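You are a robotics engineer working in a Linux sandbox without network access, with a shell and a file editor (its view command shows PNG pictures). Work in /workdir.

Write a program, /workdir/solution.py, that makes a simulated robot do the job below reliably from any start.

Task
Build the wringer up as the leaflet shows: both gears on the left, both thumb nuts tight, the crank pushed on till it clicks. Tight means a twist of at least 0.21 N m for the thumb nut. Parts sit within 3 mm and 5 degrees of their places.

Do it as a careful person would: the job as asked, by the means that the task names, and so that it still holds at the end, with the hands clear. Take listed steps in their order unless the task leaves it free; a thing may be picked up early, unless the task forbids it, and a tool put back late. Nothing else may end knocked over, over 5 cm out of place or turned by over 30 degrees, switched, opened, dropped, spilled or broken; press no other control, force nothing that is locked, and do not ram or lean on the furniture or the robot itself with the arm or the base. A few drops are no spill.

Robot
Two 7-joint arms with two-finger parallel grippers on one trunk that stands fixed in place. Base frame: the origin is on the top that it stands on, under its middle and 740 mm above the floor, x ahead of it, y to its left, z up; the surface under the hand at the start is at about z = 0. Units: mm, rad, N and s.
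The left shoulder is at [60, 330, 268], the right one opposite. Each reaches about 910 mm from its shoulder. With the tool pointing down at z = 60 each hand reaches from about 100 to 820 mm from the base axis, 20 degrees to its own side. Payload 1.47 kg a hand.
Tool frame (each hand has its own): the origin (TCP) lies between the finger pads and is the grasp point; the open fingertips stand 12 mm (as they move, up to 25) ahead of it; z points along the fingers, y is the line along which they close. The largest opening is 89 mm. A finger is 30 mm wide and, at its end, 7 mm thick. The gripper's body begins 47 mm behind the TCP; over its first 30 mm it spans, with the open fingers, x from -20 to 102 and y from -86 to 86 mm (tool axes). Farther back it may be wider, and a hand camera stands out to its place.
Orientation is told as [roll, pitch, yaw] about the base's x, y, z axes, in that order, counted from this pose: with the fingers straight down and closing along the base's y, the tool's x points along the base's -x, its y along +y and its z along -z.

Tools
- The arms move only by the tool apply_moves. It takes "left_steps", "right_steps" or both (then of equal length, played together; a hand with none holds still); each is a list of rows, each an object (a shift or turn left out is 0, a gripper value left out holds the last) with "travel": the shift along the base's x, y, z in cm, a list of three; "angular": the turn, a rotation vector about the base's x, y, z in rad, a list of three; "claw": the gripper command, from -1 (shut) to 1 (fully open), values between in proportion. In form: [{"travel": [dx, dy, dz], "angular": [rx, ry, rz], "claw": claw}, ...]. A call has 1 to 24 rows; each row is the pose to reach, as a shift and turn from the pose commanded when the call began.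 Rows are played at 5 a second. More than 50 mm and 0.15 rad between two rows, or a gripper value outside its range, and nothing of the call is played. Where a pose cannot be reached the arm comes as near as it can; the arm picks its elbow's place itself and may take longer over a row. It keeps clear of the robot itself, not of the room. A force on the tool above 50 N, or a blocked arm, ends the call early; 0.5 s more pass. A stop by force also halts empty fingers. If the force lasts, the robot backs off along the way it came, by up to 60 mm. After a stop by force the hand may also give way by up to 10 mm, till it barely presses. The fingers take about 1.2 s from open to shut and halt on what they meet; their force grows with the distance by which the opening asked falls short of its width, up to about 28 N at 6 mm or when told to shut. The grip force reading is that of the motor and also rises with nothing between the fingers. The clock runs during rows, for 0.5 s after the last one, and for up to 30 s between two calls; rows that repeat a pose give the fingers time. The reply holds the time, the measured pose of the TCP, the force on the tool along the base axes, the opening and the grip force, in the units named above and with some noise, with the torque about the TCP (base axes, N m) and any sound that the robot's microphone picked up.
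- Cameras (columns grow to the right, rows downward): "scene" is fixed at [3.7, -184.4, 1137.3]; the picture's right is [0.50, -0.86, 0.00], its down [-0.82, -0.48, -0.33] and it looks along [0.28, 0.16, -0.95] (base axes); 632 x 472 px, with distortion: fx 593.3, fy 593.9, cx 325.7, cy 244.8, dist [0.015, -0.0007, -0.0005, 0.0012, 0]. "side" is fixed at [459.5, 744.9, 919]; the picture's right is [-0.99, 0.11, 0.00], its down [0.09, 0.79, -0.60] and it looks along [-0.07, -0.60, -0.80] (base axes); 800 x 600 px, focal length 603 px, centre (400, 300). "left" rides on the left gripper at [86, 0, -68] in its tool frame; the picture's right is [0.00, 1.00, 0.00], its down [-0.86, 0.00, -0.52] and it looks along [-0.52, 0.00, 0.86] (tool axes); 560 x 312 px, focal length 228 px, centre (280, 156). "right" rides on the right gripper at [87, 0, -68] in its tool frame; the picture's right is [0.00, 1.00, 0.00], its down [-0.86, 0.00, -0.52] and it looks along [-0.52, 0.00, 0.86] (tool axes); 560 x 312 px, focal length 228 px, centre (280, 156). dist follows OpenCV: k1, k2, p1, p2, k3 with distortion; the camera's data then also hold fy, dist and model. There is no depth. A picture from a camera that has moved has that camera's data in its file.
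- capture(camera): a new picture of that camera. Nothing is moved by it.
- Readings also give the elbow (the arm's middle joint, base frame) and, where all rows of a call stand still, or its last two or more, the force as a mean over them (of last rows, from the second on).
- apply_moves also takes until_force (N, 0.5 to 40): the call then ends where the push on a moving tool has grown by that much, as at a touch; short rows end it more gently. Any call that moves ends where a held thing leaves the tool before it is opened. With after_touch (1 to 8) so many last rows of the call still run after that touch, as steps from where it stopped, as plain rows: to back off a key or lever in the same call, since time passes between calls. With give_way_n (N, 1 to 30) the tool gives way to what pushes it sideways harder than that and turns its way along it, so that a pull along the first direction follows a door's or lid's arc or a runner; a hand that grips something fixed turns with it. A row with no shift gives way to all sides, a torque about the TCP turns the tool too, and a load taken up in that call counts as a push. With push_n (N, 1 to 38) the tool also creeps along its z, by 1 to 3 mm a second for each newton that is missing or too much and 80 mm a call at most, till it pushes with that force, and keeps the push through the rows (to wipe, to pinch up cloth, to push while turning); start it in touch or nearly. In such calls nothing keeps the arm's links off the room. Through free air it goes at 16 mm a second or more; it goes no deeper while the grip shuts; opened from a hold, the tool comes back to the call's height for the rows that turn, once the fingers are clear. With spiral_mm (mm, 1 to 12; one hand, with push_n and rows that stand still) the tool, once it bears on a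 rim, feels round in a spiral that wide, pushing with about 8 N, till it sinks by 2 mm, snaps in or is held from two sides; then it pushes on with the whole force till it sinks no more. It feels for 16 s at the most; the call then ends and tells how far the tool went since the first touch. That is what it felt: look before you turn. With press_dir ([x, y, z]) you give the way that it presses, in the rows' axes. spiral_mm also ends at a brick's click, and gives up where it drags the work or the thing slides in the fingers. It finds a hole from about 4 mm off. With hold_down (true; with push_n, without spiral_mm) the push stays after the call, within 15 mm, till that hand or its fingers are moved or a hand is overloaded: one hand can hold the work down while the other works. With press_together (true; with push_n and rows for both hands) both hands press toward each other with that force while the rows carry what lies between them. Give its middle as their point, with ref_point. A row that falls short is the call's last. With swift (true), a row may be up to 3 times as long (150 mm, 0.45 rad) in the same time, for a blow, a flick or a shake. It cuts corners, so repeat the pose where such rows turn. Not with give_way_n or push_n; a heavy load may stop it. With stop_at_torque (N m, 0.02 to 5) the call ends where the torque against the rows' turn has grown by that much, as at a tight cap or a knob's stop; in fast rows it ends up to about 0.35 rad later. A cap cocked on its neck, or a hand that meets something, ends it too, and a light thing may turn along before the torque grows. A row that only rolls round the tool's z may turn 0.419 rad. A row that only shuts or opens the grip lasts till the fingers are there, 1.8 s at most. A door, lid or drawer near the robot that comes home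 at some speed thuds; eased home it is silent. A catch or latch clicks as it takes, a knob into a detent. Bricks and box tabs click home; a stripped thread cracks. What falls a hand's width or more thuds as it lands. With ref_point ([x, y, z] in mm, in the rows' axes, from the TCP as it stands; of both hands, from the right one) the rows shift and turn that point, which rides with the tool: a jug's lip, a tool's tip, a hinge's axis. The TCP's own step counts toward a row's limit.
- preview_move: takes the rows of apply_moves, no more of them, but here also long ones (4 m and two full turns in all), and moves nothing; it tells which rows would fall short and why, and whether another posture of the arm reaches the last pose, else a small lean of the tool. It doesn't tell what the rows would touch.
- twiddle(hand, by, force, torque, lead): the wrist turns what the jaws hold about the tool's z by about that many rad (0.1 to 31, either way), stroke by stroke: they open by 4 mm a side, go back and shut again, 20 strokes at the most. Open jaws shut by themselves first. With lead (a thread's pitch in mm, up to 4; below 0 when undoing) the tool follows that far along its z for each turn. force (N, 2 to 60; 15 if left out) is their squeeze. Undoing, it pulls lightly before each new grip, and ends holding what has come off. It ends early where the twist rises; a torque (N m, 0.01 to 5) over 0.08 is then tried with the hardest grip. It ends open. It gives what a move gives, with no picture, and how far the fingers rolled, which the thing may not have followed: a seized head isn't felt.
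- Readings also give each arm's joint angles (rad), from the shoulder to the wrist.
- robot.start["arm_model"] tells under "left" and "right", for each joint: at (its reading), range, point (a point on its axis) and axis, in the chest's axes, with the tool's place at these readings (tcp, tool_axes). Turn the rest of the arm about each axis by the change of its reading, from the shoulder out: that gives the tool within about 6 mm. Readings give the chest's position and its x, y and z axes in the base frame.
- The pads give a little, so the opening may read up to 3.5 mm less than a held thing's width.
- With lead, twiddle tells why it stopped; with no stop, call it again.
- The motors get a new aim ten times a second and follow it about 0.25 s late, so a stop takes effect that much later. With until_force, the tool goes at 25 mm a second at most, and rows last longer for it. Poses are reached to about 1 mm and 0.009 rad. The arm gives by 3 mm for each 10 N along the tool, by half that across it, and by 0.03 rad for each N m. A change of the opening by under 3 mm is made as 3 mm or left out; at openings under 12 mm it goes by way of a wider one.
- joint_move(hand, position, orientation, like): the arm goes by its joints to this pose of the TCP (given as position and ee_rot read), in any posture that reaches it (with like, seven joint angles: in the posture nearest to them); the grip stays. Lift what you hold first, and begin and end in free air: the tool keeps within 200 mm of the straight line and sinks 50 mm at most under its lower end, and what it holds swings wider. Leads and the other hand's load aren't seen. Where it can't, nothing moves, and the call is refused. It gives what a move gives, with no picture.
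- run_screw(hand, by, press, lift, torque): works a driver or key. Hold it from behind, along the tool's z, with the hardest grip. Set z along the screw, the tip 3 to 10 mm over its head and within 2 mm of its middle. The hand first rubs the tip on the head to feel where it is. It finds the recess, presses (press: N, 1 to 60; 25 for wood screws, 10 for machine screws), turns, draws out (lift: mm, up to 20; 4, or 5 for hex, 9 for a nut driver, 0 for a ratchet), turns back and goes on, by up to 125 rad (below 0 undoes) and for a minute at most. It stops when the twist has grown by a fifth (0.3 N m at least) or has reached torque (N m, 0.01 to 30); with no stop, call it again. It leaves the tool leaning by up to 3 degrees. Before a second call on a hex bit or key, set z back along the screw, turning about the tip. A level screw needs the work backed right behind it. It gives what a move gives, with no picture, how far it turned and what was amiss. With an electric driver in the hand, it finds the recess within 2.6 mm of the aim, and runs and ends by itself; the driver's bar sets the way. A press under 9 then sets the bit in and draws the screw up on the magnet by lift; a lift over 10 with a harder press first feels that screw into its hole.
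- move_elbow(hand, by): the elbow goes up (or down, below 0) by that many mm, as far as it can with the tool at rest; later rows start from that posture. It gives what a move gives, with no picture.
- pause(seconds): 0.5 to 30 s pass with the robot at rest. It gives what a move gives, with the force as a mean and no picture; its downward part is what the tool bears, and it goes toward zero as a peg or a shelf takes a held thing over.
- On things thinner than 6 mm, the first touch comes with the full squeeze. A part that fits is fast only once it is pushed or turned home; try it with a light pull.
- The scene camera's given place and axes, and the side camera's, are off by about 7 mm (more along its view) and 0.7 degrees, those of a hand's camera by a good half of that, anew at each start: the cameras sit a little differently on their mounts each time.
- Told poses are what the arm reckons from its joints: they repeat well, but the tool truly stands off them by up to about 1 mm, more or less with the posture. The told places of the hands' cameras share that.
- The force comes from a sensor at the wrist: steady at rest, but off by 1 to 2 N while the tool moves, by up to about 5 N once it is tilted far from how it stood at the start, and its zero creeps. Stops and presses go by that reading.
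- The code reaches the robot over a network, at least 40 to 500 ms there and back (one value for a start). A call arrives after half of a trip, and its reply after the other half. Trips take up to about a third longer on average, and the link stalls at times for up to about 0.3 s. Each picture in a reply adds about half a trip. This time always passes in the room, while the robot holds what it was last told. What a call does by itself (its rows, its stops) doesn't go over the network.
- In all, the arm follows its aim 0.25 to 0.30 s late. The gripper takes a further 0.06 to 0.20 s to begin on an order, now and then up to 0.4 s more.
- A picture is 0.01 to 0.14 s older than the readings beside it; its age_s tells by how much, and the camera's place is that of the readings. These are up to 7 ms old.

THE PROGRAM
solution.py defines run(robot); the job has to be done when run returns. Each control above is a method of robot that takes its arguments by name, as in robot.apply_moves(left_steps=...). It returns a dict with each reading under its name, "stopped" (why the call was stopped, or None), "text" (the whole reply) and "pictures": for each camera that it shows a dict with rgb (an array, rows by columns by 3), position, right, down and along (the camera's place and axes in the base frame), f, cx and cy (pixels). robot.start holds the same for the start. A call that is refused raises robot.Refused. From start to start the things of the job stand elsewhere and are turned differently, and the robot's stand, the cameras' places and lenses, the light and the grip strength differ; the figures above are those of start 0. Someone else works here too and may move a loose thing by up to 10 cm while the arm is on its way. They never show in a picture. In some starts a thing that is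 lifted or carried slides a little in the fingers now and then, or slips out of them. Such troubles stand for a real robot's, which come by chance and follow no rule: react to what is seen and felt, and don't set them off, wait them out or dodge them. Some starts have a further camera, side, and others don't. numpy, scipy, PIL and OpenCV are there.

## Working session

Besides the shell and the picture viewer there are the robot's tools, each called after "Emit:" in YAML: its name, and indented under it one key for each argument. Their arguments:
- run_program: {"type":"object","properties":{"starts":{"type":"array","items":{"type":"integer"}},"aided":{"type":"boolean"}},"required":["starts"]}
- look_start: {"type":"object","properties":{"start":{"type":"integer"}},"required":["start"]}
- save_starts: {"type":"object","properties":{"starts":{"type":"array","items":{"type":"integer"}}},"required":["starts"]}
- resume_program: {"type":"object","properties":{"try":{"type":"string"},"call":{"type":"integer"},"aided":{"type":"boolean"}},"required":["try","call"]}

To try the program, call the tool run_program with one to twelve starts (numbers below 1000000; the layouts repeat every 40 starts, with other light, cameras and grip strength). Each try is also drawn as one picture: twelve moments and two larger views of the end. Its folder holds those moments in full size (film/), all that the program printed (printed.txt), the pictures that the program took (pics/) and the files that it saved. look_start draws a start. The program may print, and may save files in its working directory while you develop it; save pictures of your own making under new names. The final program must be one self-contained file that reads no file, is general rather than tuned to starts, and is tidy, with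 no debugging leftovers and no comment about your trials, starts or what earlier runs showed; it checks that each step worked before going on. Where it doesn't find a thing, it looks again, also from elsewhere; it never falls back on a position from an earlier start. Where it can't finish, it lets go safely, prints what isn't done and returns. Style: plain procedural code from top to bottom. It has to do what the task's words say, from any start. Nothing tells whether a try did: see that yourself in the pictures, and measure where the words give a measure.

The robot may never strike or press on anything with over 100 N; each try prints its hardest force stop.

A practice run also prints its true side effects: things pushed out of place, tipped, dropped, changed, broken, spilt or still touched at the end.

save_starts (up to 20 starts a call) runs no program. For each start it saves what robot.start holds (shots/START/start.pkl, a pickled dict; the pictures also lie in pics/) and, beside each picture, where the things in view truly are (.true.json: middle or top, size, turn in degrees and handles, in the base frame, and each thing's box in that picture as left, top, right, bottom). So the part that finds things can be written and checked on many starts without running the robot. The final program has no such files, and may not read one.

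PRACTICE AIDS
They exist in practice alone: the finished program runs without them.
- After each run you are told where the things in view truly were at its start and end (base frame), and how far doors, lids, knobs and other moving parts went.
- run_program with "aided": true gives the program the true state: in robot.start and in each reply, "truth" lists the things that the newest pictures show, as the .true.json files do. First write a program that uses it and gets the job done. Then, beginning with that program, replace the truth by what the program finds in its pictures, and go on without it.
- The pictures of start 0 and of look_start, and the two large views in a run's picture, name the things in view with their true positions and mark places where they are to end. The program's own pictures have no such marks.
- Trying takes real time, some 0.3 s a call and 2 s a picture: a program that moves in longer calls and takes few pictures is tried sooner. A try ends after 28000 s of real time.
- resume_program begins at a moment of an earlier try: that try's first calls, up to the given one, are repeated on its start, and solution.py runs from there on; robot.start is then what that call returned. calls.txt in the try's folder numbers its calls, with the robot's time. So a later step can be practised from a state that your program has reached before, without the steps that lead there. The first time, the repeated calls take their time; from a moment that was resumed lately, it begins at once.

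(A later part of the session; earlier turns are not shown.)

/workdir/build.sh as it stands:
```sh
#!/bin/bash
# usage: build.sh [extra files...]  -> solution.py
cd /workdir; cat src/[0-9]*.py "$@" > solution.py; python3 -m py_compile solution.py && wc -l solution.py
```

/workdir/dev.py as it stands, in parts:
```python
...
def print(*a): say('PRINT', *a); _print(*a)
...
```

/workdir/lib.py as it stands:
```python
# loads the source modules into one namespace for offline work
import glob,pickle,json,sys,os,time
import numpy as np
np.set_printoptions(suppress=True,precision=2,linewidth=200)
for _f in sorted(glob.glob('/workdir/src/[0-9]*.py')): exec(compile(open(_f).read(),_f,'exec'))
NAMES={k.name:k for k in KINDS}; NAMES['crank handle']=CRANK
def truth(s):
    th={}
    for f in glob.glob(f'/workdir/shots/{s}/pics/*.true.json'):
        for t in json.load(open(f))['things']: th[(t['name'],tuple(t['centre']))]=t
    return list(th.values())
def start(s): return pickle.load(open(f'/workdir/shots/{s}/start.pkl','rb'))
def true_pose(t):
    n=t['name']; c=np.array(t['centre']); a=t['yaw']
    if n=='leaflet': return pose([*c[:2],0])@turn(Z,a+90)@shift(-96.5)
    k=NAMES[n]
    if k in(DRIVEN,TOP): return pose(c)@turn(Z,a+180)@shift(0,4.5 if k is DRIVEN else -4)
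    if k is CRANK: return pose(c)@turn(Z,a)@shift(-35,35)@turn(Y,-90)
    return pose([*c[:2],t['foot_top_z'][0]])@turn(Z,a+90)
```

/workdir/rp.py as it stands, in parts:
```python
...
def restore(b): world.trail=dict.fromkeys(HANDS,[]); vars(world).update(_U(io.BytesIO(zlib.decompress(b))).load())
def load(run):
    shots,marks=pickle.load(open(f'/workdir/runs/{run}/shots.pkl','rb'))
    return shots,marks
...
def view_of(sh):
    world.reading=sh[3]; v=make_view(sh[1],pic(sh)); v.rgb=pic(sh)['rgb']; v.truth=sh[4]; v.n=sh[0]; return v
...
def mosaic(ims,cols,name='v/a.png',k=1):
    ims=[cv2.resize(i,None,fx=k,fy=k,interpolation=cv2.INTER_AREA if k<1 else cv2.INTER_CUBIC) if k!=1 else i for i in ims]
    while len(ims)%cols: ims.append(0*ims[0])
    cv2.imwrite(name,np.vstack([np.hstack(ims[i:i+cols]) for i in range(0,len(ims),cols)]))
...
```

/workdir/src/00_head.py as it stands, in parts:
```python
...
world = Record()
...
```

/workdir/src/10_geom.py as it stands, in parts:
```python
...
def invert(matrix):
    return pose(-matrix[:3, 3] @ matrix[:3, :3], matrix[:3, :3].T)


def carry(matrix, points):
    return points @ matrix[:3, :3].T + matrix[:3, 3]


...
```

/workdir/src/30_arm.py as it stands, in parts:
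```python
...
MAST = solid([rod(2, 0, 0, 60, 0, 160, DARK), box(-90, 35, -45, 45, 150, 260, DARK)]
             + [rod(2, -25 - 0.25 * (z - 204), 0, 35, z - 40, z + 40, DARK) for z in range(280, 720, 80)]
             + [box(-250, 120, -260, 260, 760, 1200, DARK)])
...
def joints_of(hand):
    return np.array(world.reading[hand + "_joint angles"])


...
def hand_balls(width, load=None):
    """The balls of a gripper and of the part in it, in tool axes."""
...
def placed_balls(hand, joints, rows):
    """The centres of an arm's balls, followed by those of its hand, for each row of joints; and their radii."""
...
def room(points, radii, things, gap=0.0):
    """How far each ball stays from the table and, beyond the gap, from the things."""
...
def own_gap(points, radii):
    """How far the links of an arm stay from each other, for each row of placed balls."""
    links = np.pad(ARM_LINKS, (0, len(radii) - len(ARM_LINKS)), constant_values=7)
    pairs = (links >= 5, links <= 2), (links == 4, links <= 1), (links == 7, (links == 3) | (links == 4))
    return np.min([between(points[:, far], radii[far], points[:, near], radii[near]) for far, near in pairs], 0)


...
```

```bash
cd /workdir; awk '/=====/{on=/nut/} on' runs/043_start250/log.txt | cut -c1-360 | head -120
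```

```text
[583 997] ===== left thumb nut
[591 1013] examine 0.82 [ 0.1 -0.2  0. ] cpu 0.0
[596 1021] pick_up thumb nut left sup 0.82 moved [-0.2 -0.3  0. ] width 26.3 cost 0.2 lean 0 cpu 0.8
[601 1026]    joint_move left [235.5, -16.2, 225.9] [-0.5, 1.2, 0.6] 0.0 | heard: thud, thud / stopped (left hand): the held thing left the tool; the commanded pose is now the measured one
[601 1028] PRINT left thumb nut: the thumb nut left the left hand
[601 1028] ===== left thumb nut
[608 1040] identify 1 views at [ 17.5 264.6   0. ]: thumb nut 0.91 [ 17.7 266.3  13.7] up [-1.  0.  0.] cpu 0.8
[612 1050] identify 2 views at [ 17.5 264.6   0. ]: thumb nut 0.96 [ 17.5 266.4  13.7] up [-1.  0.  0.] cpu 1.9
[612 1050] find_again thumb nut cpu 7.4
[619 1062] examine 0.91 [0.2 0.2 0. ] cpu 0.0
[624 1070] pick_up thumb nut right sup 0.91 moved [-0.8 -0.4  0. ] width 26.9 cost 0.1 lean 0 cpu 0.6
[628 1074]    joint_move right [505.1, -270.8, 165.4] [0.0, 1.2, 1.2] 0.0 | heard: thud / stopped (right hand): the held thing left the tool; the commanded pose is now the measured one
[628 1075] PRINT left thumb nut: the thumb nut left the right hand
[628 1075] ===== left thumb nut
[635 1087] identify 1 views at [ 657.5 -290.4    0. ]: thumb nut 0.96 [ 655.9 -290.     6.6] up [ 0. -0.  1.] cpu 0.6
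[639 1094] identify 2 views at [ 657.5 -290.4    0. ]: thumb nut 0.90 [ 655.7 -290.2    6.6] up [-0. -0.  1.] cpu 1.7
[639 1094] find_again thumb nut cpu 3.7
[639 1094] plan_relay False cpu 43.7
[639 1094] plan_relay True cpu 4.4
[646 1132] examine 0.91 [0.2 0.1 0. ] cpu 0.0
[651 1140] pick_up thumb nut right sup 0.91 moved [-0.7  0.1  0. ] width 28.0 cost 0.6 lean 20 cpu 0.4
[657 1148]    apply_moves right [526.7, -203.4, 31.3] [0.2, 0.5, 1.4] 28.0 | stopped in row 7 (right hand): the force on the tool changed by as much as was asked; the commanded pose now lies on the row's line, as far along as the tool got
[666 1169] identify 1 views at [ 525.5 -201.     0. ]: thumb nut 0.91 [ 525.7 -201.5    6.6] up [-0.  0.  1.] cpu 0.1
[672 1180] identify 2 views at [ 525.5 -201.     0. ]: thumb nut 0.95 [ 525.7 -201.4    6.6] up [-0. -0.  1.] cpu 0.2
[672 1180] put_down thumb nut at [ 526.3 -202.6   30.6] cpu 6.5
[679 1189] examine 0.94 [0.1 0.1 0. ] cpu 0.0
[684 1197] pick_up thumb nut right sup 0.94 moved [0.1 0.  0. ] width 26.9 cost 0.1 lean 0 cpu 0.5
[689 1203] route none cpu 4.2
[689 1203] route none cpu 5.9
[689 1203] route none cpu 6.9
[689 1203] route none cpu 5.6
[689 1203] route none cpu 5.8
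[689 1203] route none cpu 7.3
[689 1203] route none cpu 5.9
[689 1203] route none cpu 6.1
[689 1203] route none cpu 5.5
[689 1203] route none cpu 6.5
[689 1203] route none cpu 4.5
[689 1203] route none cpu 5.9
[689 1203] route none cpu 3.4
[693 1243] post_watcher ['left', 'right'] cam [-265.  162.  356.] cpu 84.0
[696 1244] measure_grip 2 sup 0.85 change [ 0.8  0.5 -0.6  0.   0.1  0. ] at [  20.6  108.3  212.5   -0.    -0.2 -120. ]  cpu 0.5
[701 1249] measure_grip 2 sup 0.80 change [-0.  -0.   0.2  0.   0.1  0. ] at [  19.6  111.2  189.     0.4    0.6 -120. ]  cpu 0.4
[703 1252] insert at [  19.9  109.8  178.1   -0.2   -0.3 -120. ] F [-1.3, -1.9, 1.4] cpu 0.4
[703 1252] route none cpu 1.4
[703 1252] route none cpu 1.2
[703 1252] route none cpu 2.9
[703 1252] route none cpu 2.1
[703 1252] route none cpu 2.5
[703 1252] route none cpu 1.6
[703 1252] route none cpu 1.8
[703 1252] route none cpu 1.1
[704 1252]    apply_moves left [273.7, -33.5, 294.5] [-1.2, 2.0, 0.4] 88.5 | left hand out of reach, approached as far as the arm can: row 5 (row 5: the arm would meet the other arm; short by 5.0 mm and 0.0 rad)
[704 1268] route none cpu 1.1
[704 1268] route none cpu 1.8
[704 1268] route none cpu 1.9
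[704 1268] route none cpu 2.0
[704 1268] route none cpu 1.3
[705 1268]    apply_moves left [272.9, -34.1, 295.8] [-1.7, 2.0, 0.7] 88.5 | left hand out of reach, approached as far as the arm can: row 1 (row 1: the arm would meet the other arm; short by 6.0 mm and 0.0 rad)
[705 1278] route none cpu 1.1
[712 1292] centre_on_nut 9.0 moved [ 0.1  0.2 -0.2] cpu 0.0
[713 1292]    twiddle right [359.7, 60.2, 201.9] [0.2, 0.5, 1.6] 41.2 | fingers rolled: 18.5 / strokes: 7
[714 1357] centre_on_nut 5.3 moved [-0.4 -0.1  0.9] cpu 0.0
[715 1357]    twiddle right [360.0, 59.8, 198.9] [-0.1, 0.5, 1.5] 40.9 | fingers rolled: 15.708 / strokes: 6
[716 1421] centre_on_nut 2.2 moved [0.  0.  1.1] cpu 0.0
[717 1421]    twiddle right [360.1, 60.0, 200.1] [-0.3, -0.2, 1.5] 41.2 | fingers rolled: 3.944 / strokes: 4 / stopped: the twist at the wrist rose to the torque asked for
[717 1457] tighten True cpu 0.1
[722 1461] inspect [ 0.3  0.4  1.8 -0.4  0.8 -0. ] sup 0.85  cpu 0.2
[722 1461] do_step ok cpu 171.3
[722 1461] ===== right thumb nut
[722 1461] plan_relay False cpu 36.2
[722 1461] plan_rescue True cpu 186.3
[723 1494] route none cpu 7.1
[723 1494] route none cpu 5.9
[723 1494] route none cpu 4.4
[724 1515] route none cpu 3.8
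[724 1515] route none cpu 3.7
[724 1515] route none cpu 4.9
[724 1515] route none cpu 2.6
[724 1515] route none cpu 2.9
[724 1515] route none cpu 3.2
[730 1548]    apply_moves left [-4.5, 239.0, 71.6] [-1.2, 1.0, 0.7] 24.4 | left hand out of reach, approached as far as the arm can: row 9 (row 9: the arm would meet the robot's body; short by 4.0 mm and 0.0 rad)
[732 1553] examine 0.88 [-0.2 -0.5  0.1] cpu 0.0
[733 1553]    apply_moves left [-4.6, 238.9, 71.8] [-1.2, 0.9, 0.7] 24.4 | left hand out of reach, approached as far as the arm can: row 1 (row 1: the arm would meet the robot's body; short by 9.0 mm and 0.0 rad)
[733 1554] PRINT right thumb nut: the left hand does not reach the thumb nut
[735 1557] ===== right thumb nut
[735 1557] plan_relay False cpu 25.0
[735 1557] plan_rescue True cpu 151.9
[742 1596] examine 0.94 [-0.   0.9  0. ] cpu 0.0
[743 1596]    apply_moves left [-2.5, 238.0, 68.0] [-1.3, 1.2, 0.1] 24.4 | left hand out of reach, approached as far as the arm can: row 1 (row 1: the arm would meet the robot's body; short by 8.0 mm and 0.0 rad)
[743 1597] PRINT right thumb nut: the left hand does not reach the thumb nut
[745 1600] ===== right thumb nut
[745 1600] plan_relay False cpu 15.7
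[745 1600] plan_rescue True cpu 140.8
[750 1634]    apply_moves left [-2.6, 238.7, 75.6] [-1.1, 1.2, 0.2] 24.4 | left hand out of reach, approached as far as the arm can: row 10 (row 10: the arm would meet the robot's body; short by 8.0 mm and 0.0 rad)
[750 1638] PRINT right thumb nut: the left hand does not reach the thumb nut
[752 1641] ===== right thumb nut
[752 1641] plan_relay False cpu 9.7
[752 1641] plan_rescue True cpu 130.9
[757 1675]    apply_moves left [-2.4, 238.4, 71.2] [-1.5, 1.3, 0.7] 19.3 | left hand out of reach, approached as far as the arm can: row 10 (row 10: the arm would meet the robot's body; short by 3.0 mm and 0.0 rad)
[759 1681] examine 0.93 [-0.6 -1.1  0.1] cpu 0.0
[760 1681]    apply_moves left [-2.4, 238.3, 71.4] [-1.5, 1.2, 0.7] 19.3 | left hand out of reach, approached as far as the arm can: row 1 (row 1: the arm would meet the robot's body; short by 9.0 mm and 0.0 rad)
[760 1682] PRINT right thumb nut: the left hand does not reach the thumb nut
[762 1685] ===== right thumb nut
[762 1685] plan_relay False cpu 10.7
[762 1685] plan_rescue True cpu 163.3
[769 1724] examine 0.95 [ 0.  -0.1  0.1] cpu 0.0
[770 1724]    apply_moves left [-2.6, 238.9, 69.8] [-1.3, 1.2, 1.0] 29.1 | left hand out of reach, approached as far as the arm can: row 1 (row 1: the arm would meet the robot's body; short by 7.0 mm and 0.0 rad)
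[770 1725] PRINT right thumb nut: the left hand does not reach the thumb nut
[772 1728] ===== right thumb nut
[772 1728] plan_relay False cpu 5.9
[772 1728] plan_rescue True cpu 96.8
[777 1763]    apply_moves left [-2.8, 239.2, 79.3] [-1.4, 1.2, 0.8] 19.3 | left hand out of reach, approached as far as the arm can: row 9 (row 9: the arm would meet the robot's body; short by 3.0 mm and 0.0 rad)
[777 1767] PRINT right thumb nut: the left hand does not reach the thumb nut
[779 1770] ===== right thumb nut
[779 1770] plan_relay False cpu 3.8
[779 1770] plan_rescue True cpu 168.2
[784 1805]    apply_moves left [-2.1, 238.8, 71.9] [-0.7, 2.0, 0.8] 19.3 | left hand out of reach, approached as far as the arm can: row 10 (row 10: the arm would meet the robot's body; short by 5.0 mm and 0.0 rad)
[786 1810] examine 0.83 [-0.7 -0.5  0.2] cpu 0.0
[787 1810]    apply_moves left [-2.0, 238.6, 72.0] [-0.7, 1.8, 0.9] 19.3 | left hand out of reach, approached as far as the arm can: row 1 (row 1: the arm would meet the robot's body; short by 9.0 mm and 0.0 rad)
```

```bash
cd /workdir; awk '/=====/{on=/right thumb nut/} on' runs/043_start257/log.txt | cut -c1-260; grep -l "thumb nut left" runs/*/printed.txt | tr '\n' ' '; echo; cat > t_x.py <<'EOF'
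from rp import *
for run, n in (('043_start257', 669),):
    shots, marks = load(run)
    m = [m for m in marks if m[1] <= n][-1]; restore(m[2])
    before = [s for s in shots if s[0] < n][-1]; after = [s for s in shots if s[0] > n][0]
    for s in (before, after):
        world.reading = s[3]
        pl, rl = placed_balls('left', joints_of('left')[None], hand_balls(41))
        pr, rr = placed_balls('right', joints_of('right')[None], hand_balls(89))
        d = np.linalg.norm(pl[0][:, None] - pr[0], axis=2) - rl[:, None] - rr
        up = slice(7, 14)
        i, j = np.unravel_index(d[up].argmin(), d[up].shape)
        print(run, s[0], 'L', joints_of('left').round(2), 'elbow', s[3]['left_elbow'], 'R', joints_of('right').round(2), s[3]['right_elbow'], s[3]['right_position'])
        print('    upper-other', d[up].min().round(), i + 7, j, 'any', d.min().round(), 'mast', room(pl[0][up], rl[up], [Record(shape=MAST, pose=np.eye(4))]).round(), 'own', own_gap(pl, rl).round())
EOF
python3 t_x.py; sed -n 660,674p runs/043_start257/calls.txt
```

```text
[628 1221] ===== right thumb nut
[636 1234] examine 0.82 [ 0.3 -0.   0. ] cpu 0.0
[641 1242] pick_up thumb nut left sup 0.82 moved [0.2 0.3 0. ] width 28.0 cost 0.2 lean 0 cpu 0.6
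[647 1248] route none cpu 5.1
[647 1248] route none cpu 4.8
[647 1248] route none cpu 6.7
[647 1248] route none cpu 4.7
[647 1248] route none cpu 4.2
[652 1290] post_watcher ['right', 'left'] cam [ 74. 377. 315.] cpu 39.8
[655 1291] measure_grip 2 sup 0.83 change [-0.3  0.6 -0.6  0.1  0.  -0. ] at [  19.8 -110.7  213.7    0.4    0.2  119.9]  cpu 0.4
[660 1295] measure_grip 2 sup 0.78 change [ 0.6  0.2 -0.2 -0.   0.2 -0. ] at [  19.5 -109.1  188.1   -0.4   -0.   119.9]  cpu 0.8
[662 1297]    apply_moves left [360.1, -59.9, 206.5] [0.5, 0.3, 0.7] 28.0 | stopped in row 3 (left hand): the force on the tool changed by as much as was asked; the commanded pose now lies on the row's line, as far along as the tool got
[662 1298] insert at [  20.3 -110.   178.1   -0.4   -0.1  120.4] F [0.5, 0.3, 0.7] cpu 0.9
[662 1298] route none cpu 1.8
[662 1298] route none cpu 0.8
[662 1298] route none cpu 0.8
[662 1298] route none cpu 0.8
[662 1298] route none cpu 0.8
[662 1298] route none cpu 0.9
[662 1298] route none cpu 1.1
[662 1298] route none cpu 1.1
[663 1308] route none cpu 1.1
[663 1308] route none cpu 1.1
[663 1308] route none cpu 1.0
[663 1308] route none cpu 0.9
[663 1308] route none cpu 1.0
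[664 1316] route none cpu 1.0
[664 1316] route none cpu 0.9
[664 1316] route none cpu 2.2
[664 1316] route none cpu 2.4
[664 1316] route none cpu 0.9
[664 1316] route none cpu 1.0
[664 1316] route none cpu 2.0
[666 1328] centre_on_nut 9.0 moved [-1.  -0.3 -0.2] cpu 0.0
[667 1328]    twiddle left [360.6, -60.5, 202.7] [-0.4, -0.2, 0.6] 42.0 | fingers rolled: 18.151 / strokes: 7
[668 1394] centre_on_nut 5.4 moved [-0.9 -0.1  0. ] cpu 0.0
[669 1394]    twiddle left [360.6, -60.1, 198.6] [-0.2, -0.1, 0.7] 42.0 | the left upper arm leant on something, up to 13 N / fingers rolled: 15.533 / strokes: 6
[670 1457] centre_on_nut 2.3 moved [-0.1 -0.1  1.1] cpu 0.0
[671 1457]    twiddle left [360.1, -59.8, 198.3] [-0.2, -0.3, 0.4] 42.4 | fingers rolled: 4.765 / strokes: 4 / stopped: the twist at the wrist rose to the torque asked for
[671 1493] tighten True cpu 0.1
[676 1498] inspect [ 0.7 -0.3  0.  -1.3 -3.8  0. ] sup 0.88  cpu 0.3
[676 1498] do_step ok cpu 68.1
runs/012_start8/printed.txt runs/013_start8/printed.txt runs/015_start8/printed.txt runs/017_start45/printed.txt runs/017_start46/printed.txt runs/021_start65/printed.txt runs/024_start112/printed.txt runs/030_start146/printed.txt runs/035_start209/printed.txt runs/035_start215/printed.txt runs/040_start224/printed.txt runs/041_start238/printed.txt runs/041_start241/printed.txt runs/043_start250/printed.txt runs/043_start253/printed.txt 
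043_start257 660 L [ 1.    0.08 -0.08  1.98  0.    1.08 -0.14] elbow [105.0, 268.9, 556.0] R [ 1.34  0.3   0.08  2.   -0.91  1.78  2.5 ] [87.1, -195.1, 532.0] [313.2, -10.5, 223.1]
    upper-other 95.0 8 25 any 35.0 mast [191. 197. 214. 249. 260. 225. 162.] own [200.]
043_start257 676 L [ 0.55  0.07  0.38  1.92 -0.02  1.15 -0.02] elbow [108.9, 277.1, 557.1] R [ 1.4   0.3   0.12  1.82 -0.89  1.96  2.41] [77.1, -193.9, 531.8] [280.2, 22.7, 287.9]
    upper-other 19.0 9 25 any 19.0 mast [170. 179. 207. 252. 261. 226. 161.] own [199.]
660 1295.1 s capture
661 1296.7 s apply_moves
662 1298.2 s apply_moves
663 1308.5 s apply_moves
664 1315.8 s apply_moves
665 1327.7 s apply_moves
666 1328.5 s apply_moves
667 1393.0 s twiddle
668 1393.8 s apply_moves
669 1456.2 s twiddle
670 1457.0 s apply_moves
671 1493.1 s twiddle
672 1494.3 s apply_moves
673 1495.6 s apply_moves
674 1496.7 s apply_moves
```

```bash
cd /workdir; sed -n 750,762p runs/043_start253/calls.txt; cat > x_nut.py <<'EOF'
import numpy as np
np.set_printoptions(suppress=True, precision=2)
H = 'left'
def run(robot):
    st = {'r': robot.pause(seconds=0.5)}
    st['cmd'] = np.array(st['r'][H + '_position'])
    def show(tag):
        r = st['r']; print(tag, r[H + '_position'], r[H + '_ft_force'], r[H + '_gripper_width'], r['stopped'] and r['stopped'][:50], [l for l in r['text'].split('\n') if l.startswith('heard')])
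    def truth():
        out = []
        for c in ('left', 'right'):
            out += [t for t in robot.capture(camera=c).get('truth', []) if 'nut' in t['name'] and t['centre'][2] > 100]
        print('   truth', [{k: v for k, v in t.items() if k not in ('name', 'box')} for t in out[:1]])
    def to(p, guard=None, n=3):
        d = np.array(p) - st['cmd']
        k = {'until_force': guard} if guard else {}
        st['r'] = robot.apply_moves(**{H + '_steps': [{'travel': (d * (i + 1) / n / 10).tolist()} for i in range(n)]}, **k)
        st['cmd'] = np.array(st['r'][H + '_position']) if st['r']['stopped'] else np.array(p, float)
    def opening(w): st['r'] = robot.apply_moves(**{H + '_steps': [{'claw': 2 * w / 89 - 1}] * 2})
    show('start'); print(st['r'][H + '_ee_rot']); truth()
    SCRIPT
EOF
sed 's/^    SCRIPT/    to([307.9, 209.0, 218]); show("above"); truth()\n    for z in (211, 209, 207.2, 205.5, 204, 202): to([307.9, 209.0, z], 5); show(z); truth()\n    to([307.9, 209.0, 218], 6); show("up"); truth()/' x_nut.py > solution.py; tail -5 solution.py
```

```text
750 1311.5 s apply_moves
751 1313.3 s apply_moves
752 1314.4 s pause
753 1314.5 s capture
754 1314.6 s capture
755 1315.6 s apply_moves
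756 1316.8 s apply_moves
757 1319.8 s joint_move
758 1322.3 s joint_move
759 1323.7 s apply_moves
760 1324.5 s apply_moves
761 1327.4 s twiddle
762 1329.0 s apply_moves
    def opening(w): st['r'] = robot.apply_moves(**{H + '_steps': [{'claw': 2 * w / 89 - 1}] * 2})
    show('start'); print(st['r'][H + '_ee_rot']); truth()
    to([307.9, 209.0, 218]); show("above"); truth()
    for z in (211, 209, 207.2, 205.5, 204, 202): to([307.9, 209.0, z], 5); show(z); truth()
    to([307.9, 209.0, 218], 6); show("up"); truth()
```

Emit:
resume_program:
  try: "043_start253"
  call: 754
  aided: true

```text
start 253: the program ran to its end; ended at 1325 s after 27 calls; force stops 1, the hardest at 54 N; side effects: none; picture: runs/044_start253/film.png
truly, at the start (base frame, mm): drip pan middle [359.0, -241.0, 10.0], turned -91.0 degrees; bearing fork middle [122.0, 35.0, 25.0], turned -61.0 degrees; bearing fork middle [230.0, -240.0, 25.0], turned -41.0 degrees; driven roller middle [199.0, 411.0, 30.0], turned -180.0 degrees; top roller middle [273.0, 419.0, 30.0], turned -180.0 degrees; pressure block middle [191.0, -173.0, 11.0], turned 134.0 degrees; pressure block middle [257.0, -83.0, 11.0], turned -30.0 degrees; pressure spring middle [193.0, 89.0, 9.0], turned -162.0 degrees; pressure spring middle [129.0, -106.0, 9.0], turned -89.0 degrees; top bar middle [478.0, -235.0, 17.0], turned -89.0 degrees; feed board middle [343.0, 419.0, 16.0], turned -92.0 degrees; feed board middle [427.0, 424.0, 16.0], turned -88.0 degrees; thumb nut middle [78.0, -208.0, 7.0], turned -127.0 degrees; thumb nut middle [165.0, -368.0, 7.0], turned -162.0 degrees; crank handle middle [618.0, 401.0, 12.0], turned 26.0 degrees; leaflet middle [580.0, 117.0, 133.0], turned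 -90.0 degrees
truly, at the end (base frame, mm): drip pan middle [290.0, 100.0, 20.0], turned -90.0 degrees; bearing fork middle [290.0, 210.0, 101.0], turned -90.0 degrees; bearing fork middle [290.0, -10.0, 101.0], turned -90.0 degrees; driven roller middle [290.0, 95.0, 88.0], turned 0.0 degrees; top roller middle [290.0, 104.0, 124.0], turned 0.0 degrees; pressure block middle [290.0, -10.0, 141.0], turned 90.0 degrees; pressure block middle [289.0, 210.0, 141.0], turned 90.0 degrees; pressure spring middle [288.0, 210.0, 150.0], turned 138.0 degrees; pressure spring middle [289.0, -10.0, 151.0], turned -22.0 degrees; top bar middle [290.0, 101.0, 166.0], turned -90.0 degrees; feed board middle [343.0, 419.0, 16.0], turned -92.0 degrees; feed board middle [427.0, 424.0, 16.0], turned -88.0 degrees; thumb nut middle [236.0, 265.0, 13.0], turned 102.0 degrees; thumb nut middle [165.0, -368.0, 7.0], turned -162.0 degrees; crank handle middle [618.0, 401.0, 12.0], turned 26.0 degrees; leaflet middle [580.0, 117.0, 133.0], turned -90.0 degrees
start [308.2, 209.6, 215.9] [-0.5, 1.1, 0.2] 0.0 None []
[0.002, -0.007, 2.618]
   truth []
above [308.2, 208.6, 218.0] [-0.5, 1.3, 0.2] 0.0 None []
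   truth []
211 [308.3, 209.7, 211.0] [-0.6, 0.9, 0.4] 0.0 None []
   truth []
209 [308.2, 209.7, 209.1] [-0.7, 1.1, 0.2] 0.0 None []
   truth []
207.2 [308.5, 209.8, 207.4] [-0.9, 1.4, 1.0] 0.0 None []
   truth []
205.5 [308.4, 209.8, 207.4] [-1.0, 1.4, 0.6] 0.0 stopped in row 3 (left hand): the force on the too []
   truth []
204 [308.8, 208.7, 207.4] [-0.8, 1.5, 1.0] 0.0 stopped in row 3 (left hand): the force on the too []
   truth []
202 [308.8, 209.2, 207.4] [-0.4, 1.4, 0.5] 0.0 stopped in row 3 (left hand): the force on the too []
   truth []
up [307.2, 209.0, 217.6] [-0.5, 1.0, 0.1] 0.0 None []
   truth []
```

```bash
cd /workdir; ./build.sh >/dev/null; cat > t_x.py <<'EOF'
from rp import *
shots, marks = load('043_start253')
ims = []
def crop(s, target, r=28, size=300):
    v = view_of(s); c = carry(invert(v.camera), np.array(target, float)); 
    o = world.optics[s[1]]; u = o['focal'] * c[:2] / c[2] + o['centre']; k = r * o['focal'] / c[2]
    M = np.array([[size / 2 / k, 0, size / 2 - u[0] * size / 2 / k], [0, size / 2 / k, size / 2 - u[1] * size / 2 / k]])
    im = cv2.warpAffine(v.rgb[..., ::-1].copy(), M, (size, size), flags=cv2.INTER_CUBIC)
    cv2.putText(im, f'{s[0]} {s[1]}', (2, 14), 0, 0.5, (0, 255, 255)); return im
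restore([m for m in marks if m[1] <= 760][-1][2])
print([s[0] for s in shots if 570 < s[0] < 890])
for s in shots:
    if s[0] in (583, 586): ims.append(crop(s, (78, -208, 7)))
    if s[0] in (731, 734): ims.append(crop(s, (419.7, -12.9, 7)))
    if s[0] in (753, 754, 769, 768): ims.append(crop(s, (310, 210, 187)))
    if s[0] in (870, 871, 886, 885): ims.append(crop(s, (310, -10, 187)))
mosaic(ims, 4)
EOF
python3 t_x.py
```

```text
[575, 576, 583, 586, 605, 611, 614, 617, 620, 626, 633, 636, 653, 656, 660, 663, 680, 683, 686, 693, 700, 703, 718, 724, 731, 734, 748, 749, 753, 754, 769, 773, 776, 783, 786, 794, 797, 804, 807, 817, 820, 842, 845, 849, 852, 865, 866, 870, 871, 886]
```

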